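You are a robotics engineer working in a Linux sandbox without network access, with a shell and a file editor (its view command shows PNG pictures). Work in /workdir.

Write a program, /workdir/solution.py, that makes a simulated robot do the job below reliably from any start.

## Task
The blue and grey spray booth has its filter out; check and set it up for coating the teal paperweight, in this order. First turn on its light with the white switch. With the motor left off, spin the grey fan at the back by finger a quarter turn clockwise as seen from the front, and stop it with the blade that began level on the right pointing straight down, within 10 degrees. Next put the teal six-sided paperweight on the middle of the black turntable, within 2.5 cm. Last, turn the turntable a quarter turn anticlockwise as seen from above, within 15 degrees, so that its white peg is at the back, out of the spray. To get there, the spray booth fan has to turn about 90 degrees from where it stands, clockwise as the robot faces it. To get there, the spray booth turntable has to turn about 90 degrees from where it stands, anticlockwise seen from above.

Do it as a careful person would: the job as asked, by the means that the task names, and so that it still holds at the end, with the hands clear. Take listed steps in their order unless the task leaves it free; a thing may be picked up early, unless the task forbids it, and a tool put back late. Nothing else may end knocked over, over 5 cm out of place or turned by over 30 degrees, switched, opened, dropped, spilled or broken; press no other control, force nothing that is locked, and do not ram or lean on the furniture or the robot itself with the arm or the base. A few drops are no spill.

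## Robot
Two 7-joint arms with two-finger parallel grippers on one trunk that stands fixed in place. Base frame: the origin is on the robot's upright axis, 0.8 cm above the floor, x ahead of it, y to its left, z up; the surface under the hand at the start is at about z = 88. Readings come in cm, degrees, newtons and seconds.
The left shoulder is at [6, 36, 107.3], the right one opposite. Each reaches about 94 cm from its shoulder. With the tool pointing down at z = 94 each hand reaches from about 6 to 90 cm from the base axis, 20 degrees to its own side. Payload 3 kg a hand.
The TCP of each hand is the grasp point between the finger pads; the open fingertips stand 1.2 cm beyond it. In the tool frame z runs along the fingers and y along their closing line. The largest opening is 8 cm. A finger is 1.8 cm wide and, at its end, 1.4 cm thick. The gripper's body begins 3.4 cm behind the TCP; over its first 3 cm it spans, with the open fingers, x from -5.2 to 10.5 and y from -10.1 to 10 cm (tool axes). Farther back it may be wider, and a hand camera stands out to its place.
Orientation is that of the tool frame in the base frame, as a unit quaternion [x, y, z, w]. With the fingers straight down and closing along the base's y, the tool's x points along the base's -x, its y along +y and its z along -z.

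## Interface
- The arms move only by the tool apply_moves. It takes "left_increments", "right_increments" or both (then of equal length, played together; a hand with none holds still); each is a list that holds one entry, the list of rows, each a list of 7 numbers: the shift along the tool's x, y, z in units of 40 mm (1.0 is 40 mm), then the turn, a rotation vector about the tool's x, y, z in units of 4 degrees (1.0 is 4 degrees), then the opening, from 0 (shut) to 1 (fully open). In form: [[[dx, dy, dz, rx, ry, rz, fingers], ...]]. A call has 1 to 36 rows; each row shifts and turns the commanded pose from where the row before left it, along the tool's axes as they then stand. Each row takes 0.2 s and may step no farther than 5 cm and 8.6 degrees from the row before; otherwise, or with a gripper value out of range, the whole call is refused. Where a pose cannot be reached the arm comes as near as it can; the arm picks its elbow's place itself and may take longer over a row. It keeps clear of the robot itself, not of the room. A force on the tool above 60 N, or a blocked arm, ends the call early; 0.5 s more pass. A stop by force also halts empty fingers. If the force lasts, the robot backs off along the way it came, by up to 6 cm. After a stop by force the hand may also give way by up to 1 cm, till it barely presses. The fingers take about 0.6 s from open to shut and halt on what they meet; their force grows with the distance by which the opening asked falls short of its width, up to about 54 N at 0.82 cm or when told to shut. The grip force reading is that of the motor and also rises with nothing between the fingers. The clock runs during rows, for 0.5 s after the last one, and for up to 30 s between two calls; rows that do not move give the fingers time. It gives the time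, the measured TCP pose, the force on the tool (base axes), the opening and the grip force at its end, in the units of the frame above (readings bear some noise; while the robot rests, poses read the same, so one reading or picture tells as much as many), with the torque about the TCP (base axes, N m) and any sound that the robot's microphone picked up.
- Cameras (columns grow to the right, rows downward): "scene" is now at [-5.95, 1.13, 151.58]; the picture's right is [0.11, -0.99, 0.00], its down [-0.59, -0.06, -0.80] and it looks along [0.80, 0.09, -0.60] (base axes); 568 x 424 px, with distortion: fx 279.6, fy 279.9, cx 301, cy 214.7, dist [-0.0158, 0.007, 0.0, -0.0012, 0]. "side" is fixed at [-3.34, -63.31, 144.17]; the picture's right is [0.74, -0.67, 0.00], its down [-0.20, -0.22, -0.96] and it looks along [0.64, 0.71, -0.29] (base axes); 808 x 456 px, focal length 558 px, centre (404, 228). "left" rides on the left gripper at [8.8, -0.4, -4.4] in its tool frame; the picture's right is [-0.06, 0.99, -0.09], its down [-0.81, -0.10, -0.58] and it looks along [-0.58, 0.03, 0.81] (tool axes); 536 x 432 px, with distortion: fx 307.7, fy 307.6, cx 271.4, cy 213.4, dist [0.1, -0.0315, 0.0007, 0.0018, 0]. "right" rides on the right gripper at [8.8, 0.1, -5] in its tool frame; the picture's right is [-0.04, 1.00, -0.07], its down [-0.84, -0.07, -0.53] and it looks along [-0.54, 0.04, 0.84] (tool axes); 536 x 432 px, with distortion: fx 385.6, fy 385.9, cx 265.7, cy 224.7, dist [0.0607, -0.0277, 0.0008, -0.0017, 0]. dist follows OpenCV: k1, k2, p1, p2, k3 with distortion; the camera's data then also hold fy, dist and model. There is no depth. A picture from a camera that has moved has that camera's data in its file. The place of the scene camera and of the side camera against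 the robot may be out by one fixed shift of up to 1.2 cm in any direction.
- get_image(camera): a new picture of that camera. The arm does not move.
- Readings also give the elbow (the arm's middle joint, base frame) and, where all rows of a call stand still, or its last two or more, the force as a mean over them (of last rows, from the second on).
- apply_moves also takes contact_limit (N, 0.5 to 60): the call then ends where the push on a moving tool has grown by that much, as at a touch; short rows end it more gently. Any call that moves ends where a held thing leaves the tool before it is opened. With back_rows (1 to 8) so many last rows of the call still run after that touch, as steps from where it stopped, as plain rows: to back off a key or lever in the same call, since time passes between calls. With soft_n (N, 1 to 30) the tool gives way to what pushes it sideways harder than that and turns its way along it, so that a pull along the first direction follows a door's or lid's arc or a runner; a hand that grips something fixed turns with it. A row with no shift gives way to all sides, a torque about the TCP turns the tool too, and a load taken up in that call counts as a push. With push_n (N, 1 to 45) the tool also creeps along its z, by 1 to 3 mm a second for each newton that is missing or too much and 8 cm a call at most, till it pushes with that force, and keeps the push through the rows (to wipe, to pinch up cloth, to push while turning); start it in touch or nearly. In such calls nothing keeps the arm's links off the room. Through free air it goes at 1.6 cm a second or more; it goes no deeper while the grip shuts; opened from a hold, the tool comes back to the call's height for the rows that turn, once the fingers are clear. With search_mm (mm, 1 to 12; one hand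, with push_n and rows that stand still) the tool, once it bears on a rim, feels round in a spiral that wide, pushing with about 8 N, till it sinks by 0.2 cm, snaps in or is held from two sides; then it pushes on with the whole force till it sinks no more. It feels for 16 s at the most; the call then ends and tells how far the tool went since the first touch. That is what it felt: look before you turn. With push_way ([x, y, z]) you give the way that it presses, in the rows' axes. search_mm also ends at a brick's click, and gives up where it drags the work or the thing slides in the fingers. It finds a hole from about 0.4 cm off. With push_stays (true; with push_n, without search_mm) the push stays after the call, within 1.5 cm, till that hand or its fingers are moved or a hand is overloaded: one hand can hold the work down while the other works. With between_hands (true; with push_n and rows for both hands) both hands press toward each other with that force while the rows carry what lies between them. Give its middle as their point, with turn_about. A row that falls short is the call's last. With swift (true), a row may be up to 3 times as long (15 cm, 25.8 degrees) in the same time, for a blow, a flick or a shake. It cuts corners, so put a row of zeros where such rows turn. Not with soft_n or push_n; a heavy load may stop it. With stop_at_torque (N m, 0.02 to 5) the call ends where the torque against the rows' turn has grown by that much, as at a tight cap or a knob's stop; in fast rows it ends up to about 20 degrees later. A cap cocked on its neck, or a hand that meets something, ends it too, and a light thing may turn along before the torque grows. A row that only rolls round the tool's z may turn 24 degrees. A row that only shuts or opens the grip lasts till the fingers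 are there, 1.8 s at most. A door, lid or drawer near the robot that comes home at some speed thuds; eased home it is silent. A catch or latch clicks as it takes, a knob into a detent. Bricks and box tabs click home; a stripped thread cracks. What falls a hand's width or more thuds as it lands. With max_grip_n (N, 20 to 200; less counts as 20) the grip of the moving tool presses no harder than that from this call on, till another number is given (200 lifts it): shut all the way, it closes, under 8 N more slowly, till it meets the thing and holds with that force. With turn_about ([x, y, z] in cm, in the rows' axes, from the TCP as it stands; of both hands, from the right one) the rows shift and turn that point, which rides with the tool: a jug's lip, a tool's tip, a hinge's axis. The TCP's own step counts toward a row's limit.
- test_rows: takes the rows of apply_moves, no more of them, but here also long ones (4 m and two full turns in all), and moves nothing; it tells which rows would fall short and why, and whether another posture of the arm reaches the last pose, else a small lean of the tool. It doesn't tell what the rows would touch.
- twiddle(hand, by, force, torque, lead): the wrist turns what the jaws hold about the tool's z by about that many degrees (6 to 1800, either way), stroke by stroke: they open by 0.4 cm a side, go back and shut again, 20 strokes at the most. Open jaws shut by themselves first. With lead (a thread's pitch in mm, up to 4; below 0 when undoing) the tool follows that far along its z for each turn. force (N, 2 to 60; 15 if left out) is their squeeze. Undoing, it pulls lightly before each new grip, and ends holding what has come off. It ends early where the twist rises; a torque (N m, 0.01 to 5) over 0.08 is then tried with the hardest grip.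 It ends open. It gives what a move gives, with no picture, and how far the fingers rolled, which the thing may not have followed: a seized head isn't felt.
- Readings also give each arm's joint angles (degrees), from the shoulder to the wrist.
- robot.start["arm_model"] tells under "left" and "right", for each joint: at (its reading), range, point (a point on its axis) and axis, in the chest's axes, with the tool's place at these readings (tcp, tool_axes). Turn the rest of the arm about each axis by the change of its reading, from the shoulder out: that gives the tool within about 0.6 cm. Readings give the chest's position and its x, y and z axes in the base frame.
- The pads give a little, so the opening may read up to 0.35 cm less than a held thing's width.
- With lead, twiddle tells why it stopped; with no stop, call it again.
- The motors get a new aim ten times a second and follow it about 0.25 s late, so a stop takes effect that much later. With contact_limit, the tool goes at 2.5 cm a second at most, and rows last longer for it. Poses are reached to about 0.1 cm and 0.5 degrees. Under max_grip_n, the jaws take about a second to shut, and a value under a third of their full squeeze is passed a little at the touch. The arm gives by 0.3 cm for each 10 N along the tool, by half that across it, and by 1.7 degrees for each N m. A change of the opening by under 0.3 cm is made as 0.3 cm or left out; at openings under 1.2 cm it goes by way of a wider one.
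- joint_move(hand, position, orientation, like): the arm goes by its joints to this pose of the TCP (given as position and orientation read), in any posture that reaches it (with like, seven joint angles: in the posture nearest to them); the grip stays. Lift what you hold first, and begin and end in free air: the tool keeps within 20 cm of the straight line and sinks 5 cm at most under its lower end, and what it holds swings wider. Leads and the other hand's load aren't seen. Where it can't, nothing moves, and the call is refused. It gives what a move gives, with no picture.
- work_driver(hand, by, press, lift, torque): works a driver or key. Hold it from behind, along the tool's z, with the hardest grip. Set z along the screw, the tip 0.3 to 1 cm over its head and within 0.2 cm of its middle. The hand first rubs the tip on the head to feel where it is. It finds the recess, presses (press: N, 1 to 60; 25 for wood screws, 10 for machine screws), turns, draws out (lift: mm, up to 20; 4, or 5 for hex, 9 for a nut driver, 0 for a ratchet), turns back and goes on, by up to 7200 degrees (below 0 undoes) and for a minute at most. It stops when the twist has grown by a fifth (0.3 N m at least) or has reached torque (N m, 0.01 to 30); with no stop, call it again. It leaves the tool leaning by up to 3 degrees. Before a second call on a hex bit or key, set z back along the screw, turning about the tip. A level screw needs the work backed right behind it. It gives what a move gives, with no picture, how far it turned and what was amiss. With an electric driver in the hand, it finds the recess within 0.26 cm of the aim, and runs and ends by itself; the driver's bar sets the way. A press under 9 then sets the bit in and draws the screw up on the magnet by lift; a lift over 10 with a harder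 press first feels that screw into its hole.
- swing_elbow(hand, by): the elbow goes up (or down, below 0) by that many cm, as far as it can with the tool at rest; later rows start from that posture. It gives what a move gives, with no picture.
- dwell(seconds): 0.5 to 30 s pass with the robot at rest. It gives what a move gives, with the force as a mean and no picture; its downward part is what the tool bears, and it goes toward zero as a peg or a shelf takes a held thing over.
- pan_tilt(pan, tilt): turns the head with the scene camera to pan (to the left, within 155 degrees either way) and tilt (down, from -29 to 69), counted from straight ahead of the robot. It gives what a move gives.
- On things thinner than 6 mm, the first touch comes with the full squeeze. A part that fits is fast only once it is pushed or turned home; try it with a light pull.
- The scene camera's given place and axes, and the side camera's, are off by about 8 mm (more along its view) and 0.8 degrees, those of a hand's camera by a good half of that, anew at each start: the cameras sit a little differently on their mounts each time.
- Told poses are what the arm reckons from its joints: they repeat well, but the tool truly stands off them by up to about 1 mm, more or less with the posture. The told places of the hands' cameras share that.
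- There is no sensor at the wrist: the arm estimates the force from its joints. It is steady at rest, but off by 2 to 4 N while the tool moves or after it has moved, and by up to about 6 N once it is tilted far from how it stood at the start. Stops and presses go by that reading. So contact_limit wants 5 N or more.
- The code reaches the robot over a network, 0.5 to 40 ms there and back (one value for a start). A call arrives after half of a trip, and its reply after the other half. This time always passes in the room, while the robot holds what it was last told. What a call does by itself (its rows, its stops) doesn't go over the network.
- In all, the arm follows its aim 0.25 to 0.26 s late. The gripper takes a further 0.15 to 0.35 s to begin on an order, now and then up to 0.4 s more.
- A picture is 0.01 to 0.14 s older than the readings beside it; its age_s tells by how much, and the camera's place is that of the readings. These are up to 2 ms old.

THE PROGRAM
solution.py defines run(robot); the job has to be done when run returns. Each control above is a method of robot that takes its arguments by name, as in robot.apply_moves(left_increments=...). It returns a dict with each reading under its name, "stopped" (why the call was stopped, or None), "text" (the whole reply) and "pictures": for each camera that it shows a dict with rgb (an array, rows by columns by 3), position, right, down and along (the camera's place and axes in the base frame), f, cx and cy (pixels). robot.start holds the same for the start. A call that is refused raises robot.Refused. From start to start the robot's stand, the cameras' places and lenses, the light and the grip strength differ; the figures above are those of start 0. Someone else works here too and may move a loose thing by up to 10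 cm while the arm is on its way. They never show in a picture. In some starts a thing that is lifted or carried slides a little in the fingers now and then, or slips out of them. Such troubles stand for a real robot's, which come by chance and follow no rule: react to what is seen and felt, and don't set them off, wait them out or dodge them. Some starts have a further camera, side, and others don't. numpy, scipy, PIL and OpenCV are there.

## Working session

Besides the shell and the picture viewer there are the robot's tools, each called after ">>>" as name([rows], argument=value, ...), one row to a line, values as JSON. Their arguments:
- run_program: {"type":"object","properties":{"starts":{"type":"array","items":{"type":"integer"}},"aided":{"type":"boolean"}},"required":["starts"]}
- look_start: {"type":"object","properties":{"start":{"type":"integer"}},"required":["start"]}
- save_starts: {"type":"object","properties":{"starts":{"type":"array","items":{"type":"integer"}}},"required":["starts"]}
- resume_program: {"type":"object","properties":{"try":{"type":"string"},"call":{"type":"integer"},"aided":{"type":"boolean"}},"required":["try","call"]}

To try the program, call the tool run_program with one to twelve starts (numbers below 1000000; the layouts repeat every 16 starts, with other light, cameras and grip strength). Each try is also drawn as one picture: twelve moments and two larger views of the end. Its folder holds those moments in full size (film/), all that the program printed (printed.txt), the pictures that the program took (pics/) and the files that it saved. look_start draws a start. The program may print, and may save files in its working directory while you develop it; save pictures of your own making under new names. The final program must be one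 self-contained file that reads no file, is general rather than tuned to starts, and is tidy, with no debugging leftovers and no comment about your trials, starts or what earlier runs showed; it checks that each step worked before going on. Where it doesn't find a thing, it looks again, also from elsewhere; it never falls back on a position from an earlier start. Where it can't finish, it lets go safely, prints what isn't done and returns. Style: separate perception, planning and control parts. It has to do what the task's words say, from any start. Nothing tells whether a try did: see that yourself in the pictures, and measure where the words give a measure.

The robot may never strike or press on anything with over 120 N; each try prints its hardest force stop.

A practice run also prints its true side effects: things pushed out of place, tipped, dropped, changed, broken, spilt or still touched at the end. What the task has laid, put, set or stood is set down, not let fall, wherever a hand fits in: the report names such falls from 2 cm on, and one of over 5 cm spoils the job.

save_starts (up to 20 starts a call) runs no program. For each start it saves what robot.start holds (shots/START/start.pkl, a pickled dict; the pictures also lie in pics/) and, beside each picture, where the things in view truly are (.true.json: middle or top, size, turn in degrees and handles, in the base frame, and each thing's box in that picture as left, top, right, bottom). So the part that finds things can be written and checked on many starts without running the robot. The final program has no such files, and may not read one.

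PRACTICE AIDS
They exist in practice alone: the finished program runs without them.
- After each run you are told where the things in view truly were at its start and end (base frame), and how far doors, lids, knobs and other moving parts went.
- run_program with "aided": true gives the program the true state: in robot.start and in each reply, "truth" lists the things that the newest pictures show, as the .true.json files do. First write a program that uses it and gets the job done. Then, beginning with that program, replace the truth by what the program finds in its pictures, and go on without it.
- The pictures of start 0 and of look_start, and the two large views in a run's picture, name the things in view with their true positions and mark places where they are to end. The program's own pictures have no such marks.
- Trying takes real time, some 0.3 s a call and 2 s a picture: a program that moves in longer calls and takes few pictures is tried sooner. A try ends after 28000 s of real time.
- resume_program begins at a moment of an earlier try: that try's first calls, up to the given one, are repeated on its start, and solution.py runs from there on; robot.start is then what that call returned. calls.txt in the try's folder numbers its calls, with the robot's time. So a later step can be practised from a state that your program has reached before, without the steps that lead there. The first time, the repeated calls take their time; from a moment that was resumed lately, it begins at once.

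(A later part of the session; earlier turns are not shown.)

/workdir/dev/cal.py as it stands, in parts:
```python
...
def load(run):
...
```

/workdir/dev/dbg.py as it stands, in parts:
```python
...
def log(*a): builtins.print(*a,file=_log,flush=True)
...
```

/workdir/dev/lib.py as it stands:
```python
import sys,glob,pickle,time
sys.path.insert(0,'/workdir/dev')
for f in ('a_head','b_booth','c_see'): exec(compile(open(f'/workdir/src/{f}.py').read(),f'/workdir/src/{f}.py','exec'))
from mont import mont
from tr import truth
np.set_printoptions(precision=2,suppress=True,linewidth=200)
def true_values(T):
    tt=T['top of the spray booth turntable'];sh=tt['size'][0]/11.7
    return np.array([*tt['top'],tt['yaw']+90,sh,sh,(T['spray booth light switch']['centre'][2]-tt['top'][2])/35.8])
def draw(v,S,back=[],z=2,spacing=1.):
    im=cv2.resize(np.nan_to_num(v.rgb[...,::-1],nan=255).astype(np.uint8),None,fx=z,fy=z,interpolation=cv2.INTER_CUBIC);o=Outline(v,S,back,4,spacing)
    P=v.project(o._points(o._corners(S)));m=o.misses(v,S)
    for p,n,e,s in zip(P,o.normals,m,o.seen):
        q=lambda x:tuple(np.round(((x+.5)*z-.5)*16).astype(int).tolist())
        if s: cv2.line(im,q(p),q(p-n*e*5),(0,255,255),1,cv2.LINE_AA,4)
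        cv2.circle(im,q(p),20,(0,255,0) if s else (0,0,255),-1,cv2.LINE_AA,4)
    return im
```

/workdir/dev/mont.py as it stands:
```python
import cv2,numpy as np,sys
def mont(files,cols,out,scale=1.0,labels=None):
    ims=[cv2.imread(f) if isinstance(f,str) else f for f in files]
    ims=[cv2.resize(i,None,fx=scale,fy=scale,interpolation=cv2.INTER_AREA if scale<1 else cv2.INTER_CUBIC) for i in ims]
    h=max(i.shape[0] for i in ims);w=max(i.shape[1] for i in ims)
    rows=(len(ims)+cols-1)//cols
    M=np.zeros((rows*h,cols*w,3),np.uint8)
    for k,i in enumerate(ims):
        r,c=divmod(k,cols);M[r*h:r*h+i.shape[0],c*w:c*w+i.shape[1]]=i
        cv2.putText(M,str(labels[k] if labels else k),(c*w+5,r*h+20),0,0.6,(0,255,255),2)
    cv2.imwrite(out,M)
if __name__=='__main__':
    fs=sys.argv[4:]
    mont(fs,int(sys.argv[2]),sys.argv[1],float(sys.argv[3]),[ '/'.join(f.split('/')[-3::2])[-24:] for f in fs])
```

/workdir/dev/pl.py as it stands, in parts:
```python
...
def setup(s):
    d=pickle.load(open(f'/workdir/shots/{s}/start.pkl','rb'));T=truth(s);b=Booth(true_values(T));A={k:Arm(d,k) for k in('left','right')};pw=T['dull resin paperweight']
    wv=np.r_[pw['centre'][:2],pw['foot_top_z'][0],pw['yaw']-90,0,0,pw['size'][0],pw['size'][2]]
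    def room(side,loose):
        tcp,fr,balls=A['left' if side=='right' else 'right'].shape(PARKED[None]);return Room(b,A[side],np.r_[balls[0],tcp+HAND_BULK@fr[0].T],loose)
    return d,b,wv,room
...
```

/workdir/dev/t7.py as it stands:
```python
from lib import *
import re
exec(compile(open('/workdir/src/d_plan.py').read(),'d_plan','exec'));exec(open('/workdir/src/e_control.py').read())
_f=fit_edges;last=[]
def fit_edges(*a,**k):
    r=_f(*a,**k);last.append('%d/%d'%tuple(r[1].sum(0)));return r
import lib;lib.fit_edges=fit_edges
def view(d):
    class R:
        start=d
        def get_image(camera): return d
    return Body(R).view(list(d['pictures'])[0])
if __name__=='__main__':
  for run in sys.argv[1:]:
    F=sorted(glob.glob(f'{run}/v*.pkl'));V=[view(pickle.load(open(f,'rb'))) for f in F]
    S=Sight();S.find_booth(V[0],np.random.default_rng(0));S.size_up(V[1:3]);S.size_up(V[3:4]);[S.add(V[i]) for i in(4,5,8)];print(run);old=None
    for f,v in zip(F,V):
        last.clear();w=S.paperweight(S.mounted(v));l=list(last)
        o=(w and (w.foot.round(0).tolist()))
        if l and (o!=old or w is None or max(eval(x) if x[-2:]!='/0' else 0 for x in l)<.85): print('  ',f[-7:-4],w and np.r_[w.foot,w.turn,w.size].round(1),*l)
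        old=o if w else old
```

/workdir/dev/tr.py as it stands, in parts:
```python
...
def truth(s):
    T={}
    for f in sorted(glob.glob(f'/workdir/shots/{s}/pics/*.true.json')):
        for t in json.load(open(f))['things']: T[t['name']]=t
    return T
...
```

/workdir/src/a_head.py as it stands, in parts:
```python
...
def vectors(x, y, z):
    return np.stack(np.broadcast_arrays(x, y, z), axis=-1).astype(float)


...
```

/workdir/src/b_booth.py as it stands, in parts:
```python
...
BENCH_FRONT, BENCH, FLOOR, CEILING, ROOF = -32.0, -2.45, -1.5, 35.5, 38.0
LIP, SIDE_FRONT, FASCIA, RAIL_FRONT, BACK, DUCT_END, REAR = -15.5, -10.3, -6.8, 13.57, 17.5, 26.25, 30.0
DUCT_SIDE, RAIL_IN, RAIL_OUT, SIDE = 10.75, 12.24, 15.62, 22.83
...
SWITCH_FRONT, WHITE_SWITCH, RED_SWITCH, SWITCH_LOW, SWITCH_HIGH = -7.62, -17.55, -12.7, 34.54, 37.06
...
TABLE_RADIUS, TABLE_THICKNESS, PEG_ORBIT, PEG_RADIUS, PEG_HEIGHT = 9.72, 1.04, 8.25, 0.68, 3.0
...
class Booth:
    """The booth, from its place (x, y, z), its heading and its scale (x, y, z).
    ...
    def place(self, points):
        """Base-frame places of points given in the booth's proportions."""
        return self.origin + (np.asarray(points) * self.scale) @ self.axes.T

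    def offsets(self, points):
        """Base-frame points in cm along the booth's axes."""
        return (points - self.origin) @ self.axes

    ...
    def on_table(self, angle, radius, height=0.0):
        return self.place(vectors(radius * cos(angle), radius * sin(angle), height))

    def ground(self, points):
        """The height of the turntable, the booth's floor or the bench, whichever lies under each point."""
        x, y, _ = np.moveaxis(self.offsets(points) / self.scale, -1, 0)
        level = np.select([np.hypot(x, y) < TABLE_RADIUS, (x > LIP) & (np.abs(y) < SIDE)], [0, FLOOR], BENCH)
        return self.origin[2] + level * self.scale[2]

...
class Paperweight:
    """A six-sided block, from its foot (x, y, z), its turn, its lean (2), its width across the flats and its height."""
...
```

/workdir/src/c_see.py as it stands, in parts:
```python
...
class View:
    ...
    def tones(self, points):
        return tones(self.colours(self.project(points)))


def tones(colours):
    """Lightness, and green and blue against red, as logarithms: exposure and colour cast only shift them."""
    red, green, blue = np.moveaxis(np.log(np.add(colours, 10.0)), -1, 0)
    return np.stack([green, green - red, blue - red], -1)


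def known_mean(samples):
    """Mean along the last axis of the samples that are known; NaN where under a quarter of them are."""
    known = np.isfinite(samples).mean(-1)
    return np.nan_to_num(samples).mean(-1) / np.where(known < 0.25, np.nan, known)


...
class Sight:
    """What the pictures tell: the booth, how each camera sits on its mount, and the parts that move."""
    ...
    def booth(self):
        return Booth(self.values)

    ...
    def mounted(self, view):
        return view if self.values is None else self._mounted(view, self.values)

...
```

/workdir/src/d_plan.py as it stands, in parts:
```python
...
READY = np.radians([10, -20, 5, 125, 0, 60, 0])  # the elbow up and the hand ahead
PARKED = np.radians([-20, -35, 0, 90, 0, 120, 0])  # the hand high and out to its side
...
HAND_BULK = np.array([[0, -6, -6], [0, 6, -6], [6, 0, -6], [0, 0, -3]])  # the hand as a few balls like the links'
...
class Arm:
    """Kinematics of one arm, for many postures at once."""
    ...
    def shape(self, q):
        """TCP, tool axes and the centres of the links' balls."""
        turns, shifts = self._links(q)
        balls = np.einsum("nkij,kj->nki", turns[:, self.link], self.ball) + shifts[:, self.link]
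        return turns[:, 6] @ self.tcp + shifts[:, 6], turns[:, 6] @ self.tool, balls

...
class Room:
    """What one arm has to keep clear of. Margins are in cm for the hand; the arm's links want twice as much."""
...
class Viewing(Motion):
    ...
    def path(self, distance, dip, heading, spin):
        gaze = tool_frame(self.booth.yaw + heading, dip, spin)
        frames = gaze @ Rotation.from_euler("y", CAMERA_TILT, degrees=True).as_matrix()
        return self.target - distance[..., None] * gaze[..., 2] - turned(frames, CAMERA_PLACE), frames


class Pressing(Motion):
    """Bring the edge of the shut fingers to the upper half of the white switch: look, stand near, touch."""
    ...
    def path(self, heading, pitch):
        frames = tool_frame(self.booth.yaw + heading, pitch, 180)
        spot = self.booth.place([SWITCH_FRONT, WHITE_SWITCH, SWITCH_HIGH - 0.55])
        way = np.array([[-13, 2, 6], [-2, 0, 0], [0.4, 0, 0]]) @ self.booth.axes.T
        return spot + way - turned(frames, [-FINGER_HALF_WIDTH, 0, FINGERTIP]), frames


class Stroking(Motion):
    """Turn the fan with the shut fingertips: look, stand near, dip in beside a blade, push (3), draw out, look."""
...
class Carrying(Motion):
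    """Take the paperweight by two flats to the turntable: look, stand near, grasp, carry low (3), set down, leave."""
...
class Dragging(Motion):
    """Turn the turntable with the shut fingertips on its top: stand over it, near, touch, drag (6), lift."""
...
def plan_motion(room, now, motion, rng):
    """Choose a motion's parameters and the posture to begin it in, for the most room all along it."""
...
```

```bash
cd /workdir && cat > dev/t8.py <<'E'
import sys,re,pickle,numpy as np
sys.path.insert(0,'/workdir/dev')
from mont import mont
ims=[];lab=[]
for run in sys.argv[1:]:
    L=open(f'/workdir/runs/{run}/log.txt').read().split('\n')
    i0=[i for i,l in enumerate(L) if l.startswith('plan Pressing')][0];i1=[i for i,l in enumerate(L) if l.startswith('lightness')][-1]
    for l in L[i0:i1]:
        m=re.match(r'\s+(\d+) img',l)
        if ' mv ' in l and 'stopped' in l: print(run,l[:130],l[-12:])
        if m:
            n=int(m[1]);p=list(pickle.load(open(f'/workdir/runs/{run}/v{n:03d}.pkl','rb'))['pictures'].values())[0];ims.append(np.ascontiguousarray(p['rgb'][...,::-1]));lab.append(f'{run}:{n}')
mont(ims,3,'/workdir/dev/m1.png',.8,lab)
E
grep -c lightness runs/01[123]_*/log.txt; python dev/t8.py 013_start23 013_start27 013_start29; grep -h "stopped" runs/01[123]_*/log.txt | awk '$1<35' | sed 's/stopped in row.*row.s li//' | cut -c1-170
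```

```text
runs/011_start12/log.txt:2
runs/011_start6/log.txt:2
runs/012_start1/log.txt:4
runs/012_start15/log.txt:2
runs/012_start22/log.txt:2
runs/012_start26/log.txt:4
runs/012_start28/log.txt:2
runs/012_start3/log.txt:2
runs/013_start16/log.txt:2
runs/013_start18/log.txt:2
runs/013_start20/log.txt:2
runs/013_start21/log.txt:2
runs/013_start23/log.txt:4
runs/013_start24/log.txt:2
runs/013_start25/log.txt:2
runs/013_start27/log.txt:4
runs/013_start28/log.txt:2
runs/013_start29/log.txt:4
013_start23     25 mv right [54.48, -15.96, 121.58] [ 20. -19.   4. 125.  -8.  52.  24.] F [-5.5, 0.4, 0.8] op 0.0 t 42.0 stopped in row 13 (r he row's li 
013_start23     29 mv right [54.76, -15.86, 121.93] [ 19. -19.   5. 124.  -8.  52.  23.] F [-6.9, -1.3, 3.8] op 0.0 t 49.1 stopped in row 15 ( w's li click
013_start27     24 mv right [60.74, -14.62, 120.45] [ 20.  -9.   4. 117. -11.  49.  26.] F [-5.0, -1.2, 0.3] op 0.0 t 41.2 stopped in row 14 ( he row's li 
013_start27     28 mv right [61.04, -14.67, 120.56] [ 18.  -9.   4. 117. -11.  48.  27.] F [-7.5, -2.0, 2.3] op 0.0 t 48.7 stopped in row 17 ( w's li click
013_start29     25 mv right [51.79, -27.08, 123.76] [ 16. -30.  -2. 131. -12.  57.  27.] F [-4.6, -0.8, -1.0] op 0.0 t 38.7 stopped in row 14  he row's li 
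013_start29     29 mv right [52.08, -27.08, 124.0] [ 14. -30.  -1. 131. -11.  56.  26.] F [-3.5, 1.8, 3.1] op 0.0 t 46.0 stopped in row 16 (ri w's li click
    23 mv right [57.48, -25.85, 141.37] [11. -9.  3. 84. -8. 88. 24.] F [-4.2, 1.1, 1.3] op 0.0 t 36.5  click
    31 mv right [47.24, -32.13, 110.4] [ 45. -45. -38. 152. -37.  49.  26.] F [-3.5, -1.2, 4.5] op 0.0 t 45.6  click
    29 mv right [46.01, -24.73, 115.89] [ 19. -39.   0. 149. -15.  47.  34.] F [-5.5, 0.9, -0.4] op 0.0 t 44.6  
    33 mv right [46.35, -24.75, 116.11] [ 18. -38.   1. 149. -14.  47.  33.] F [-6.9, 1.2, 5.1] op 0.0 t 52.5  click
    29 mv right [48.21, -13.94, 119.58] [ 23. -29.   6. 137. -11.  48.  32.] F [-3.5, 1.8, 3.3] op 0.0 t 47.0  click
    25 mv right [57.51, -25.76, 141.6] [ 9. -9.  5. 83. -7. 88. 24.] F [-3.5, -0.9, 2.6] op 0.0 t 39.1  click
    25 mv right [58.7, -29.7, 120.8] [ 14. -20.  -6. 128.  -8.  46.  12.] F [-5.7, -2.6, 2.4] op 0.0 t 39.2  click
    24 mv right [56.99, -17.46, 127.93] [ 18. -16.   4. 113.  -9.  60.  26.] F [-4.6, 1.3, 0.6] op 0.0 t 42.5  click
    26 mv right [50.03, -21.56, 133.59] [ 16. -26.   4. 113.  -6.  74.  22.] F [-4.2, -0.6, 0.7] op 0.0 t 38.6  click
    25 mv right [54.34, -36.45, 133.5] [  8. -24.  -6. 111.  -5.  72.   8.] F [-4.3, -1.1, 2.1] op 0.0 t 39.2  click
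    25 mv right [63.36, -31.0, 137.03] [ 9. -5. -4. 86. -2. 79.  4.] F [-6.8, 0.1, 1.1] op 0.0 t 40.0  click
    25 mv right [54.48, -15.96, 121.58] [ 20. -19.   4. 125.  -8.  52.  24.] F [-5.5, 0.4, 0.8] op 0.0 t 42.0  
    29 mv right [54.76, -15.86, 121.93] [ 19. -19.   5. 124.  -8.  52.  23.] F [-6.9, -1.3, 3.8] op 0.0 t 49.1  click
    27 mv right [55.07, -27.38, 138.72] [ 11. -17.   0.  96.  -4.  81.  10.] F [-2.6, -2.2, 1.1] op 0.0 t 40.4  click
    25 mv right [57.48, -30.74, 129.91] [ 10. -21.  -2. 115.  -7.  62.  15.] F [-3.5, -0.2, 3.2] op 0.0 t 39.0  click
    24 mv right [60.74, -14.62, 120.45] [ 20.  -9.   4. 117. -11.  49.  26.] F [-5.0, -1.2, 0.3] op 0.0 t 41.2  
    28 mv right [61.04, -14.67, 120.56] [ 18.  -9.   4. 117. -11.  48.  27.] F [-7.5, -2.0, 2.3] op 0.0 t 48.7  click
    26 mv right [57.47, -25.76, 141.57] [ 7. -9.  6. 83. -7. 88. 23.] F [-3.6, -1.6, 2.0] op 0.0 t 40.6  click
    25 mv right [51.79, -27.08, 123.76] [ 16. -30.  -2. 131. -12.  57.  27.] F [-4.6, -0.8, -1.0] op 0.0 t 38.7  
    29 mv right [52.08, -27.08, 124.0] [ 14. -30.  -1. 131. -11.  56.  26.] F [-3.5, 1.8, 3.1] op 0.0 t 46.0  click
```

View /workdir/dev/m1.png

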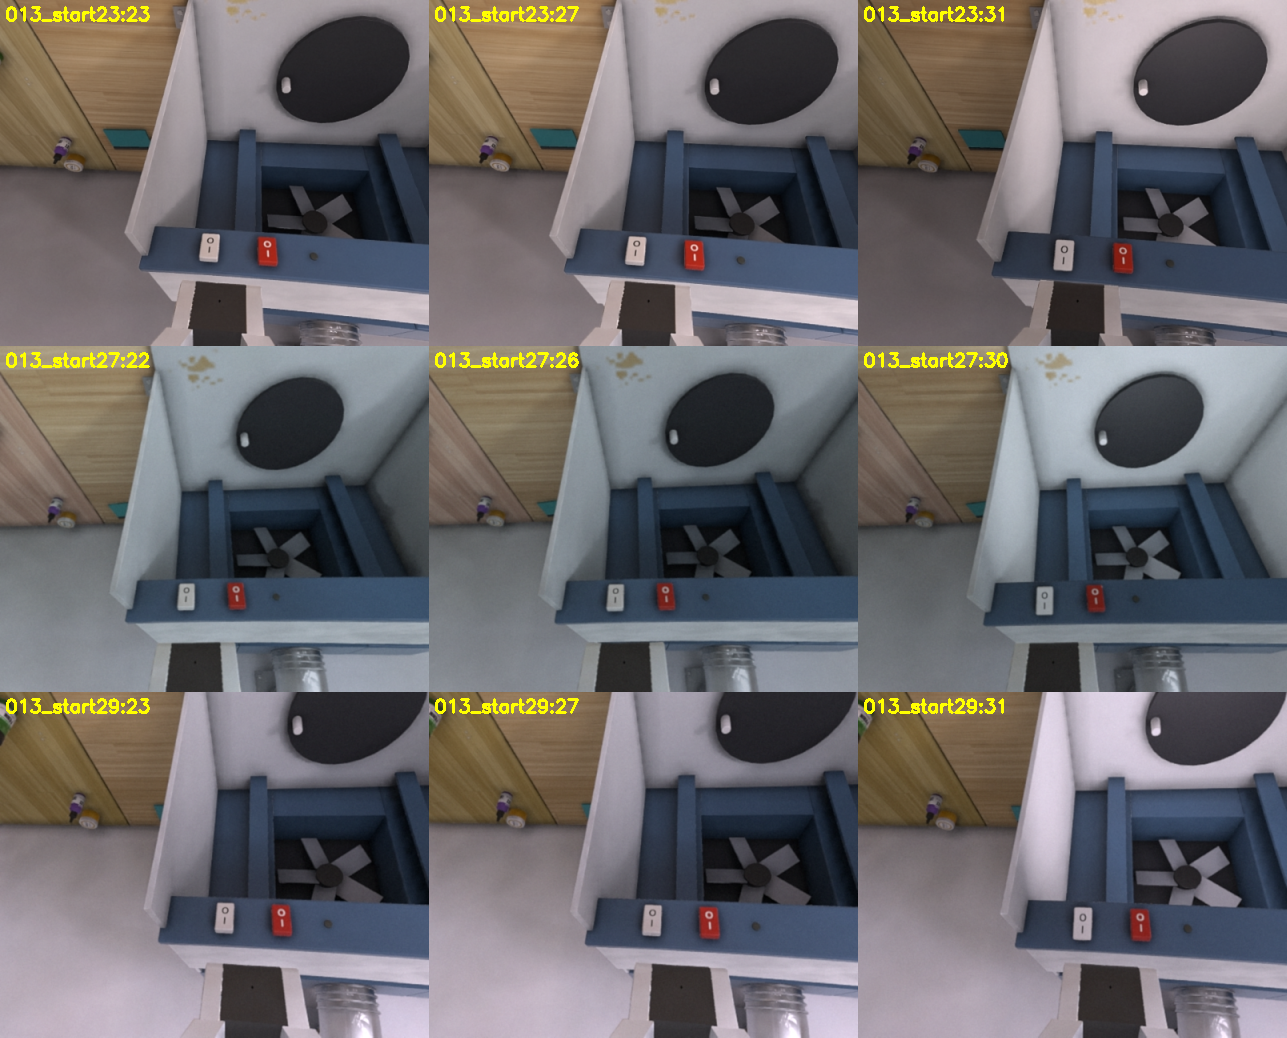

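```bash
cd /workdir && cat > dev/t9.py <<'E'
from t7 import *
def rel(S,view):
    walls = vectors(np.linspace(2, 12, 5), [[-SIDE], [SIDE]], [[[3]], [[8]], [[13]]]).reshape(-1, 3)
    back = vectors(BACK, np.linspace(-20, 20, 30), 2)
    fascia = vectors(FASCIA, np.linspace(RED_SWITCH+2, SIDE-2, 30), CEILING)
    f=lambda p: known_mean(S.mounted(view).tones(S.booth.place(p))[:, 0])
    g=lambda p: np.nanmedian(S.mounted(view).tones(S.booth.place(p))[:, 0])
    fas2 = vectors(FASCIA, np.linspace(1-SIDE, 0, 30), CEILING)
    w1=vectors(np.linspace(2, 12, 5), -SIDE, [[3], [8], [13]]).reshape(-1, 3)
    return np.array([f(np.r_[walls,back])-f(fascia),f(np.r_[walls,back])-g(fas2),g(w1)-g(fas2),g(back)-g(fas2)])
for run in sys.argv[1:]:
    L=open(f'{run}/log.txt').read().split('\n')
    i0=[i for i,l in enumerate(L) if l.startswith('plan Pressing')][0];i1=[i for i,l in enumerate(L) if l.startswith('lightness')][-1]
    D=[pickle.load(open(f'{run}/v{int(m[1]):03d}.pkl','rb')) for l in L[i0:i1] if (m:=re.match(r'\s+(\d+) img',l))]
    if D[-1].get('sight') is None: continue
    S=Sight();S.values=D[-1]['sight'];r=np.array([rel(S,view(d)) for d in D]);print(run,*(r[1:]-r[0])[::-1])
E
cd dev && OMP_NUM_THREADS=1 python t9.py ../runs/01[23]_*; python - <<'E'
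import pickle
d=pickle.load(open('/workdir/runs/013_start23/v031.pkl','rb'));print(d.keys());print(d.get('heard'))
E
```

```text
../runs/013_start16 [0.42 0.43 0.36 0.4 ]
../runs/013_start18 [0.43 0.4  0.33 0.37]
../runs/013_start20 [0.37 0.41 0.44 0.42]
../runs/013_start21 [0.43 0.42 0.45 0.44]
../runs/013_start23 [0.38 0.36 0.33 0.41] [-0.    0.   -0.02  0.  ]
../runs/013_start24 [0.46 0.46 0.42 0.44]
../runs/013_start25 [0.42 0.43 0.44 0.44]
../runs/013_start27 [0.44 0.44 0.37 0.41] [0.01 0.01 0.02 0.  ]
../runs/013_start28 [0.38 0.39 0.42 0.4 ]
../runs/013_start29 [0.37 0.37 0.31 0.42] [-0.   -0.   -0.01  0.02]
dict_keys(['stopped', 'text', 'clock', 'left_position', 'left_orientation', 'left_ft_force', 'left_torque', 'left_opening', 'left_gripper_force', 'left_joint angles', 'left_elbow', 'right_position', 'right_orientation', 'right_ft_force', 'right_torque', 'right_opening', 'right_gripper_force', 'right_joint angles', 'right_elbow', 'chest position', 'chest axes', 'head pan, tilt', 'pictures', 'arm_model', 'taken', 'left_mean force', 'right_mean force', "right joints allow a turn about the tool's z of", "left joints allow a turn about the tool's z of", 'stopped in row 13 (right hand)', 'heard', 'stopped in row 15 (right hand)', 'sight'])
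click
```

```bash
cd /workdir && grep -n "plan Carrying" runs/012_start1/log.txt | head -3; awk '/plan Carrying/{f=1} f' runs/012_start1/log.txt | grep -v " jm " | cut -c1-230 | head -50; cat dev/pl.py; cat dev/tr.py
```

```text
130:plan Carrying left margin 1.56 [  0.24 -22.41  57.6 ] [ 69.  -6.  -1. 148. -56.  35. -71.] by  (1.5s)
149:plan Carrying left margin 1.51 [ -0.3  -21.44  58.03] [ 52.  -6.   6. 150. -61.  25. -81.] by  (1.6s)
162:plan Carrying left margin 1.54 [ -0.13 -22.03  57.71] [ 62.   2.   6. 140. -57.  31. -77.] by  (1.6s)
plan Carrying left margin 1.56 [  0.24 -22.41  57.6 ] [ 69.  -6.  -1. 148. -56.  35. -71.] by  (1.5s)
go True (6.9s)
    94 mv left [26.95, -5.42, 95.24] [ 66.  -6.   2. 148. -56.  35. -71.] F [0.4, 0.3, -2.1] op 8.0 t 157.6  
    95 img left
paperweight [33.75 -6.24 79.88] turn -5.5 size [4.75 3.77] lean [ 0.01 -0.  ] {} (0.1s)
    96 mv left [30.81, -5.98, 86.92] [ 62.  10.  -0. 142. -73.  28. -57.] F [1.2, 0.0, -0.6] op 8.0 t 161.9  
    97 img left
paperweight [33.79 -6.29 79.88] turn -4.7 size [4.76 3.77] lean [ 0. -0.] {} (0.1s)
    98 mv left [33.78, -6.28, 82.17] [ 60.  19.  -3. 136. -82.  25. -50.] F [1.0, -0.1, -0.5] op 8.0 t 165.0  
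    99 mv left [33.81, -6.26, 82.21] [ 60.  19.  -3. 137. -83.  25. -49.] F [0.8, -0.6, -1.9] op 4.5 t 167.0  
    100 mv left [33.8, -6.28, 84.44] [ 60.  16.  -2. 138. -78.  26. -54.] F [1.8, -0.4, -3.7] op 4.5 t 167.9  
    101 mv left [42.82, -7.31, 85.62] [ 55.  21.  -8. 129. -81.  15. -68.] F [0.2, -0.2, -1.4] op 2.08 t 170.1 stopped in row 8 (left hand): the held thing left the tool; the commanded pose is now the measured one 
    102 mv left [42.83, -7.3, 85.62] [ 55.  21.  -8. 129. -81.  15. -68.] F [0.1, -0.2, -1.2] op 8.0 t 171.8  
    103 mv left [38.69, -6.26, 93.35] [ 55.   5.  -3. 139. -67.  21. -82.] F [1.5, -0.2, -1.7] op 8.0 t 173.5  
    104 img left
paperweight [37.98 -5.37 79.88] turn -13.5 size [4.77 3.7 ] lean [ 0. -0.] {} (0.1s)
plan Carrying left margin 1.51 [ -0.3  -21.44  58.03] [ 52.  -6.   6. 150. -61.  25. -81.] by  (1.6s)
    105 mv left [38.59, -6.24, 93.35] [ 55.   5.  -3. 139. -67.  21. -82.] F [1.9, 0.0, -1.6] op 0.0 t 177.1  
go True (5.8s)
    107 mv left [31.33, -3.82, 95.25] [ 51.  -6.   7. 150. -61.  24. -81.] F [0.8, -0.4, -1.9] op 8.0 t 179.9  
    108 img left
paperweight [38.02 -5.4  79.88] turn -14.0 size [4.75 3.7 ] lean [ 0. -0.] {} (0.1s)
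    109 mv left [35.22, -4.73, 86.86] [ 48.  11.   5. 141. -85.  20. -62.] F [0.5, -0.4, -1.1] op 8.0 t 184.2  
    110 img left
paperweight [ 34.39 -12.88  79.88] turn -13.6 size [4.79 3.67] lean [0. 0.] {} (0.1s)
    111 mv left [31.2, -3.64, 95.23] [ 50.  -7.   8. 150. -61.  24. -81.] F [1.1, -0.1, -2.8] op 8.0 t 185.7  
    112 img left
paperweight [ 34.45 -12.83  79.88] turn -13.5 size [4.79 3.67] lean [ 0. -0.] {} (0.1s)
plan Carrying left margin 1.54 [ -0.13 -22.03  57.71] [ 62.   2.   6. 140. -57.  31. -77.] by  (1.6s)
    113 mv left [31.22, -3.68, 95.24] [ 50.  -7.   8. 150. -61.  24. -81.] F [1.0, -0.1, -2.8] op 0.0 t 189.1  
go True (5.4s)
    115 mv left [27.73, -11.22, 95.16] [ 54.   2.  14. 140. -57.  32. -77.] F [0.3, 0.9, -0.9] op 8.0 t 191.8  
    116 img left
paperweight None (0.1s)
    117 mv left [27.73, -11.22, 95.16] [ 54.   2.  14. 140. -57.  32. -77.] F [0.4, 1.0, -1.0] op 8.0 t 192.7  
    118 img left
paperweight [ 34.48 -12.76  79.88] turn -13.8 size [4.77 3.67] lean [ 0.01 -0.  ] {} (0.2s)
plan Carrying left margin 1.54 [ -0.07 -22.06  57.78] [ 57.   2.  11. 140. -57.  31. -78.] by  (1.7s)
    119 mv left [27.73, -11.22, 95.16] [ 54.   2.  14. 140. -57.  32. -77.] F [0.5, 0.9, -0.9] op 0.0 t 196.5  
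go True (5.4s)
    121 mv left [27.86, -11.12, 95.16] [ 54.   2.  14. 140. -56.  31. -78.] F [0.8, 0.2, -1.8] op 8.0 t 198.8  
    122 img left
paperweight None (0.1s)
    123 mv left [27.87, -11.12, 95.16] [ 54.   2.  14. 140. -56.  31. -78.] F [0.6, 0.2, -1.7] op 8.0 t 199.7  
    124 img left
paperweight None (0.1s)
plan Viewing left margin 4.00 [42.15 84.31  2.67 25.99] [  59.  -28.    3.  146.  -38.   35. -120.] by  (0.3s)
    125 mv left [27.86, -11.12, 95.18] [ 54.   2.  14. 140. -56.  31. -78.] F [0.7, -0.3, -1.4] op 0.0 t 201.8  
go True (5.4s)
    128 img left
from lib import *
exec(compile(open('/workdir/src/d_plan.py').read(),'d_plan','exec'))
def setup(s):
    d=pickle.load(open(f'/workdir/shots/{s}/start.pkl','rb'));T=truth(s);b=Booth(true_values(T));A={k:Arm(d,k) for k in('left','right')};pw=T['dull resin paperweight']
    wv=np.r_[pw['centre'][:2],pw['foot_top_z'][0],pw['yaw']-90,0,0,pw['size'][0],pw['size'][2]]
    def room(side,loose):
        tcp,fr,balls=A['left' if side=='right' else 'right'].shape(PARKED[None]);return Room(b,A[side],np.r_[balls[0],tcp+HAND_BULK@fr[0].T],loose)
    return d,b,wv,room
def why(room,m,P):
    q=P.posture[None];arm=room.arm
    for p,R in m.poses(P.choice):
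        q,miss=arm.solve(q,p[None],R[None],8);balls=hand_balls(m.opening);g=room._gaps((p+balls[:,:3]@R.T)[None],balls[:,3])[0];g[-6:,np.isin(room.names,m.touching)]=99
        i,j=np.unravel_index(g.argmin(),g.shape);tcp,frame,B=arm.shape(q);ga=room._gaps(B[:,3:],arm.radius[3:])[0];k,l=np.unravel_index(ga.argmin(),ga.shape)
        moving=np.concatenate([B[:,3:],tcp[:,None]+HAND_BULK@frame.transpose(0,2,1)],1);ped=np.broadcast_to(arm.point[0]-np.outer([10,20,28],UP),(1,3,3))
        print('     ',np.degrees(q[0]).round(),'miss %.2f hand %.2f'%(miss[0],g.min()),balls[i],room.names[j],'| arm %.2f link %.1f'%(room.arm_margin(q)[0],ga.min()),k+3,room.names[l],'self %.1f'%(nearest(moving[:,12:],np.concatenate([B[:,:6],ped],1))[0]-13),'lim %.0f'%np.degrees(np.minimum(q-arm.low,arm.high-q).min()))
import json,glob,pickle,sys,numpy as np
def truth(s):
    T={}
    for f in sorted(glob.glob(f'/workdir/shots/{s}/pics/*.true.json')):
        for t in json.load(open(f))['things']: T[t['name']]=t
    return T
if __name__=='__main__':
  for s in range(20):
    T=truth(s); d=pickle.load(open(f'shots/{s}/start.pkl','rb'))
    print('--',s,d['left_position'],d['right_position'],d['head pan, tilt'],list(d['pictures']),[ (p['f']) for p in d['pictures'].values()], d['pictures']['scene']['position'])
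    for n,t in T.items():
        print('   ',n,{k:v for k,v in t.items() if k not in('name','box','moves','shut_open')})
```

```bash
cd /workdir/dev && OMP_NUM_THREADS=1 python - <<'E'
from lib import *
for s in range(16):
    T=truth(s);v=true_values(T);b=Booth(v);pw=T['dull resin paperweight']
    print(s,v,b.offsets(np.array(pw['centre'])),pw['size'],pw.get('tilt'))
print(pw)
import collections
c=collections.Counter(k for s in range(16) for k in truth(s));print(c)
E
```

```text
0 [65.2  0.1 90.5  1.   1.   1.   1. ] [-23.29   0.81  -0.1 ] [5.2, 6.0, 4.7] 0
1 [56.   -8.9  82.1  -5.    0.96  0.96  0.9 ] [-22.25   0.76   0.  ] [4.7, 5.4, 4.4] 0
2 [59.1  -3.1  94.7   0.    1.05  1.05  1.03] [-24.6   1.1   0. ] [5.1, 5.9, 5.1] 0
3 [ 66.3  -12.4   85.6    3.     0.97   0.97   0.94] [-22.57   1.08  -0.1 ] [5.2, 6.0, 4.3] 0
4 [ 64.6  -18.6   94.6   -4.     1.06   1.06   1.04] [-24.83   0.97  -0.1 ] [5.6, 6.4, 4.8] 0
5 [ 71.4  -12.1   97.3    3.     1.06   1.06   1.06] [-24.89   0.9   -0.2 ] [5.6, 6.5, 4.8] 0
6 [ 53.4  -14.6   78.     7.     0.95   0.95   0.86] [-22.15   0.91   0.  ] [4.7, 5.4, 4.3] 0
7 [62.    3.4  86.5   5.    1.05  1.05  0.94] [-24.62   0.85  -0.2 ] [5.0, 5.8, 4.2] 0
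8 [63.1  -8.   98.6   3.    1.08  1.08  1.08] [-25.09   0.91  -0.1 ] [5.3, 6.1, 5.2] 0
9 [ 67.3  -14.    92.1   -4.     0.99   0.99   1.01] [-23.22   0.88   0.1 ] [5.2, 6.0, 5.0] 0
10 [53.6  -6.3  78.6   6.    0.94  0.94  0.87] [-22.04   0.81  -0.2 ] [4.8, 5.6, 3.8] 0
11 [68.5   3.3  85.2   4.    1.    1.    0.94] [-23.38   1.13  -0.2 ] [5.2, 6.0, 4.3] 0
12 [ 68.9   -7.8  100.5   -7.     1.09   1.09   1.09] [-25.59   0.79  -0.1 ] [5.4, 6.2, 5.1] 0
13 [ 61.9  -11.3   87.9   -5.     0.96   0.96   0.96] [-22.38   1.05  -0.1 ] [4.5, 5.2, 4.6] 0
14 [ 72.3  -15.2   87.9    4.     0.95   0.95   0.97] [-22.28   1.06  -0.2 ] [4.9, 5.6, 4.3] 0
15 [55.6   3.9  84.7   4.    0.99  0.99  0.93] [-23.19   0.92  -0.2 ] [5.3, 6.1, 4.3] 0
{'name': 'dull resin paperweight', 'centre': [32.4, 3.2, 84.5], 'size': [5.3, 6.1, 4.3], 'yaw': 94.0, 'tilt': 0, 'foot_top_z': [82.4, 86.6], 'box': [340, 383, 373, 424]}
Counter({'spray booth light switch': 16, 'dull resin paperweight': 16, 'top of the spray booth turntable': 16, 'spray booth turntable': 16, 'spray booth fan switch': 16, 'spray booth fan': 15, 'can of gold spray paint button': 15, 'can of clear sealer button': 10, 'can of gold spray paint': 3, 'can of clear sealer': 2})
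```

```bash
cd /workdir && nproc && cat > dev/t10.py <<'E'
from pl import *
from multiprocessing import Pool
d=pickle.load(open('/workdir/shots/0/start.pkl','rb'));A={k:Arm(d,k) for k in('left','right')}
def layout(i):
    r=np.random.default_rng(i);sz=r.uniform(.85,1.1);sh=np.clip(sz*r.uniform(.97,1.12),.92,1.1)
    return np.array([r.uniform(51,75),r.uniform(-20,6),90.7*sz+r.uniform(-1,1),r.uniform(-8,8),sh,sh,sz])
def mk(b):
    def room(side,loose):
        tcp,fr,balls=A['left' if side=='right' else 'right'].shape(PARKED[None]);return Room(b,A[side],np.r_[balls[0],tcp+HAND_BULK@fr[0].T],loose)
    return room
def one(i):
    v=layout(i);b=Booth(v);room=mk(b);rng=np.random.default_rng(0)
    w=Paperweight(np.r_[b.place([-23.3,.9,BENCH]),b.yaw,0,0,5.05*v[4],4.2*v[6]])
    l0={"paperweight": (b.place([LIP - 8, 0, BENCH]), 14, 6),"peg": (b.origin, TABLE_RADIUS, PEG_HEIGHT)}
    l1={"peg":(b.on_table(-90, PEG_ORBIT), 1, PEG_HEIGHT)}
    l2={"paperweight":(b.origin,.6*w.width,1.15*w.height),**{f'p{k}':(b.on_table(a, PEG_ORBIT), 1.5, PEG_HEIGHT) for k,a in enumerate(np.linspace(-90,0,5))}}
    out=[]
    for m,l in ((Pressing(b),l0),(Stroking(b,0,-45),l0),(Stroking(b,-45,-45),l0),(Carrying(b,w,b.yaw),l1),(Dragging(b,90),l2)):
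        r=plan_motion(room('right',l),READY,m,rng).margin;s='%.1f'%r
        if r<1.1: r2=plan_motion(room('left',l),PARKED,m,rng).margin;s+='/%.1f'%r2;r=max(r,r2)
        out.append(type(m).__name__[0]+s+('!!!' if r<m.least+.1 else ''))
    return f"{i} {v} "+' '.join(out)
if __name__=='__main__':
    with Pool() as p:
        for l in p.imap(one,range(int(sys.argv[1]),int(sys.argv[2]))): print(l,flush=True)
E
cd dev && time OMP_NUM_THREADS=1 timeout 570 python t10.py 0 40
```

```text
2
0 [ 51.98 -19.57  92.16   6.6    1.02   1.02   1.01] P2.0 S0.8/0.4 S0.9/0.4 C1.5 D2.0
1 [54.46  4.66 88.32 -1.23  1.09  1.09  0.98] P2.0 S1.1 S1.1 C1.7 D2.0
2 [ 70.54 -17.61  83.23   3.66   0.93   0.93   0.92] P2.0 S0.9/-6.6 S1.0/-6.8 C2.0 D1.7
3 [70.23 -4.86 78.23 -1.07  0.92  0.92  0.87] P2.0 S0.8/0.3 S1.2 C2.0 D1.8
4 [ 74.43 -17.9   98.69  -1.98   1.1    1.1    1.09] P2.0 S1.3 S1.2 C2.0 D2.0
5 [ 63.37 -12.57  94.46  -1.87   1.1    1.1    1.05] P2.0 S1.2 S1.3 C2.0 D2.0
6 [ 59.86 -10.26  90.27   2.12   1.01   1.01   0.98] P2.0 S1.1/1.0 S1.1/1.2 C2.0 D2.0
7 [ 69.62 -14.14  90.87   5.98   1.1    1.1    1.01] P2.0 S1.3 S1.3 C2.0 D2.0
8 [58.65  0.5  85.25 -1.74  1.04  1.04  0.93] P2.0 S1.1/1.0 S0.9/0.8 C2.0 D2.0
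9 [65.48  0.22 97.26  6.65  1.08  1.08  1.07] P2.0 S1.3 S1.3 C2.0 D2.0
10 [ 70.88 -16.12  98.8   -5.83   1.09   1.09   1.09] P2.0 S1.3 S1.3 C2.0 D2.0
11 [ 65.44 -19.25  79.31   6.85   0.92   0.92   0.88] P2.0 S0.8/-0.7 S0.6/-0.9!!! C2.0 D1.7
12 [ 55.54 -15.34  82.48  -4.31   1.01   1.01   0.91] P2.0 S0.6/0.9 S0.7/1.1 C2.0 D2.0
13 [ 70.46 -13.2   95.86   7.14   1.1    1.1    1.07] P2.0 S1.3 S1.3 C2.0 D2.0
14 [67.87  2.36 96.22  0.77  1.08  1.08  1.06] P2.0 S1.3 S1.3 C2.0 D2.0
15 [ 59.27 -18.83  92.95  -5.66   1.1    1.1    1.02] P2.0 S1.1/-1.3 S1.0/-0.8 C2.0 D2.0
16 [ 53.26 -10.95  90.19  -7.65   1.03   1.03   0.99] P2.0 S0.8/1.3 S1.0/1.2 C2.0 D2.0
17 [ 64.39 -10.43  95.69  -1.83   1.06   1.06   1.06] P2.0 S1.3 S1.3 C2.0 D2.0
18 [ 57.74 -17.85  87.09   1.02   1.02   1.02   0.95] P2.0 S0.7/0.9 S0.9/0.7 C2.0 D2.0
19 [ 57.57 -18.44  86.25   3.49   1.06   1.06   0.96] P2.0 S0.7/0.7 S0.6/0.4!!! C2.0 D2.0
20 [53.92 -6.41 83.26 -6.85  0.96  0.96  0.92] P2.0 S0.8/0.7 S0.9/1.2 C2.0 D1.8
21 [ 68.04 -17.68  95.07   7.69   1.1    1.1    1.05] P2.0 S1.3 S1.3 C2.0 D2.0
22 [53.13 -3.02 85.32  7.8   0.94  0.94  0.94] P2.0 S0.8/0.8 S1.0/0.9 C2.0 D1.8
23 [ 54.09 -17.04  93.14   5.66   1.09   1.09   1.02] P2.0 S1.0/0.5 S1.0/0.4 C1.8 D2.0
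24 [64.79 -6.83 84.71  1.11  0.96  0.96  0.93] P2.0 S1.0/1.1 S1.1/1.2 C2.0 D1.8
25 [ 56.2  -10.43  79.74  -4.91   0.92   0.92   0.89] P2.0 S0.6/0.9 S0.5/0.9 C2.0 D1.7
26 [52.62 -1.47 88.87  0.77  0.98  0.98  0.97] P2.0 S1.0/1.1 S1.2 C2.0 D1.9
27 [ 53.91 -11.59  93.78   4.63   1.04   1.04   1.02] P2.0 S1.1/1.2 S1.1 C2.0 D2.0
28 [ 69.38 -19.16  95.51  -2.73   1.1    1.1    1.06] P2.0 S1.3 S1.3 C2.0 D2.0
29 [ 63.46 -13.1   77.49  -7.67   0.92   0.92   0.86] P2.0 S0.7/0.2 S0.9/0.8 C2.0 D1.7
30 [53.21 -4.59 83.01  5.88  0.94  0.94  0.91] P2.0 S0.7/0.7 S0.6/1.0 C2.0 D1.8
31 [67.15 -7.71 97.93 -7.37  1.05  1.05  1.08] P2.0 S1.3 S1.3 C2.0 D2.0
32 [ 60.05 -11.6   81.1    7.56   0.94   0.94   0.89] P2.0 S0.9/0.9 S0.6/1.1 C2.0 D1.8
33 [ 72.79 -13.39  87.33  -2.25   1.01   1.01   0.96] P2.0 S1.1/-11.3 S1.3 C2.0 D2.0
34 [56.83 -3.07 77.15  4.62  0.94  0.94  0.85] P2.0 S0.6/0.8 S0.6/0.6 C1.6 D1.8
35 [73.44  4.62 83.95 -7.99  0.97  0.97  0.93] P2.0 S0.3/0.8 S0.5/0.8 C2.0 D1.9
36 [72.45 -9.51 81.56  0.18  0.92  0.92  0.9 ] P2.0 S1.0/-3.5 S1.1 C2.0 D1.8
37 [52.66 -1.73 92.7  -0.8   1.1   1.1   1.03] P2.0 S1.3 S1.1 C1.9 D2.0
38 [68.29 -3.5  88.97 -7.37  0.98  0.98  0.97] P2.0 S1.2 S1.3 C2.0 D1.9
39 [ 54.26 -12.03  88.63   4.66   1.03   1.03   0.98] P2.0 S0.9/1.2 S0.8/1.2 C2.0 D2.0
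real	5m16.692s
user	9m43.314s
sys	0m28.230s
```

```bash
cd /workdir && cat > dev/t11.py <<'E'
from pl import *
from multiprocessing import Pool
def one(a):
    s,dx,dy,turn=a
    d,b,wv,room=setup(s);rng=np.random.default_rng(0)
    wv[:3]+=b.axes@[dx,dy,0];wv[2]=b.ground(wv[:3]);wv[3]+=turn
    m=Carrying(b,Paperweight(wv),b.yaw);l={"peg":(b.on_table(-90, PEG_ORBIT), 1, PEG_HEIGHT)}
    r=plan_motion(room('right',l),READY,m,rng).margin;o='%.1f'%r
    if r<1.1: r2=plan_motion(room('left',l),PARKED,m,rng).margin;o+='/%.1f'%r2;r=max(r,r2)
    return f'({dx},{dy},{turn}):'+o+('!!!' if r<.8 else '')
if __name__=='__main__':
    with Pool() as p:
        for s in map(int,sys.argv[1:]):
            print(s,*p.map(one,[(s,dx,dy,t) for dx,dy in((-7,0),(-7,7),(-7,-7),(0,10),(0,-10),(3,9),(3,-9),(10,0),(16,0),(20,0),(23,-4),(25,2)) for t in(0,30)]),flush=True)
E
cd dev && time OMP_NUM_THREADS=1 timeout 570 python t11.py 6 10 1 15 2 14 4
```

```text
6 (-7,0,0):1.7 (-7,0,30):1.5 (-7,7,0):1.1/1.2 (-7,7,30):0.8/0.2!!! (-7,-7,0):1.8 (-7,-7,30):1.6 (0,10,0):0.5/0.9 (0,10,30):0.6/1.0 (0,-10,0):1.5 (0,-10,30):1.9 (3,9,0):0.7/0.8!!! (3,9,30):0.4/1.2 (3,-9,0):1.9 (3,-9,30):1.7 (10,0,0):1.5 (10,0,30):1.8 (16,0,0):1.6 (16,0,30):2.0 (20,0,0):1.9 (20,0,30):2.0 (23,-4,0):-0.6/-0.9!!! (23,-4,30):-0.7/-0.7!!! (25,2,0):1.0/1.3 (25,2,30):1.3
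10 (-7,0,0):1.6 (-7,0,30):1.6 (-7,7,0):1.1/1.1 (-7,7,30):1.0/1.0 (-7,-7,0):2.0 (-7,-7,30):2.0 (0,10,0):1.3 (0,10,30):1.6 (0,-10,0):1.9 (0,-10,30):2.0 (3,9,0):1.6 (3,9,30):1.7 (3,-9,0):2.0 (3,-9,30):1.9 (10,0,0):1.8 (10,0,30):2.0 (16,0,0):2.0 (16,0,30):2.0 (20,0,0):1.9 (20,0,30):2.0 (23,-4,0):-0.6/-0.8!!! (23,-4,30):0.7/0.7!!! (25,2,0):1.1/1.1 (25,2,30):1.5
1 (-7,0,0):1.8 (-7,0,30):2.0 (-7,7,0):1.2 (-7,7,30):1.3 (-7,-7,0):2.0 (-7,-7,30):2.0 (0,10,0):2.0 (0,10,30):2.0 (0,-10,0):2.0 (0,-10,30):2.0 (3,9,0):2.0 (3,9,30):2.0 (3,-9,0):2.0 (3,-9,30):2.0 (10,0,0):2.0 (10,0,30):2.0 (16,0,0):2.0 (16,0,30):2.0 (20,0,0):2.0 (20,0,30):2.0 (23,-4,0):-0.5/-0.5!!! (23,-4,30):0.7/-0.6!!! (25,2,0):1.4 (25,2,30):2.0
15 (-7,0,0):2.0 (-7,0,30):1.7 (-7,7,0):2.0 (-7,7,30):1.5 (-7,-7,0):2.0 (-7,-7,30):2.0 (0,10,0):2.0 (0,10,30):2.0 (0,-10,0):2.0 (0,-10,30):2.0 (3,9,0):1.9 (3,9,30):2.0 (3,-9,0):2.0 (3,-9,30):2.0 (10,0,0):2.0 (10,0,30):2.0 (16,0,0):2.0 (16,0,30):2.0 (20,0,0):2.0 (20,0,30):2.0 (23,-4,0):-0.1/-0.3!!! (23,-4,30):0.4/0.4!!! (25,2,0):1.7 (25,2,30):2.0
2 (-7,0,0):2.0 (-7,0,30):2.0 (-7,7,0):2.0 (-7,7,30):2.0 (-7,-7,0):2.0 (-7,-7,30):2.0 (0,10,0):2.0 (0,10,30):2.0 (0,-10,0):2.0 (0,-10,30):2.0 (3,9,0):2.0 (3,9,30):2.0 (3,-9,0):2.0 (3,-9,30):2.0 (10,0,0):2.0 (10,0,30):2.0 (16,0,0):2.0 (16,0,30):2.0 (20,0,0):2.0 (20,0,30):2.0 (23,-4,0):0.6/0.6!!! (23,-4,30):1.9 (25,2,0):2.0 (25,2,30):2.0
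14 (-7,0,0):2.0 (-7,0,30):2.0 (-7,7,0):1.8 (-7,7,30):2.0 (-7,-7,0):2.0 (-7,-7,30):2.0 (0,10,0):2.0 (0,10,30):2.0 (0,-10,0):2.0 (0,-10,30):2.0 (3,9,0):2.0 (3,9,30):2.0 (3,-9,0):2.0 (3,-9,30):2.0 (10,0,0):2.0 (10,0,30):2.0 (16,0,0):2.0 (16,0,30):2.0 (20,0,0):2.0 (20,0,30):2.0 (23,-4,0):-0.6/-0.6!!! (23,-4,30):0.7/-0.5!!! (25,2,0):1.6 (25,2,30):2.0
4 (-7,0,0):2.0 (-7,0,30):2.0 (-7,7,0):2.0 (-7,7,30):2.0 (-7,-7,0):2.0 (-7,-7,30):2.0 (0,10,0):2.0 (0,10,30):2.0 (0,-10,0):2.0 (0,-10,30):2.0 (3,9,0):2.0 (3,9,30):2.0 (3,-9,0):2.0 (3,-9,30):2.0 (10,0,0):2.0 (10,0,30):2.0 (16,0,0):2.0 (16,0,30):2.0 (20,0,0):2.0 (20,0,30):2.0 (23,-4,0):0.7/0.7!!! (23,-4,30):2.0 (25,2,0):2.0 (25,2,30):2.0
real	2m41.400s
user	5m9.994s
sys	0m2.229s
```

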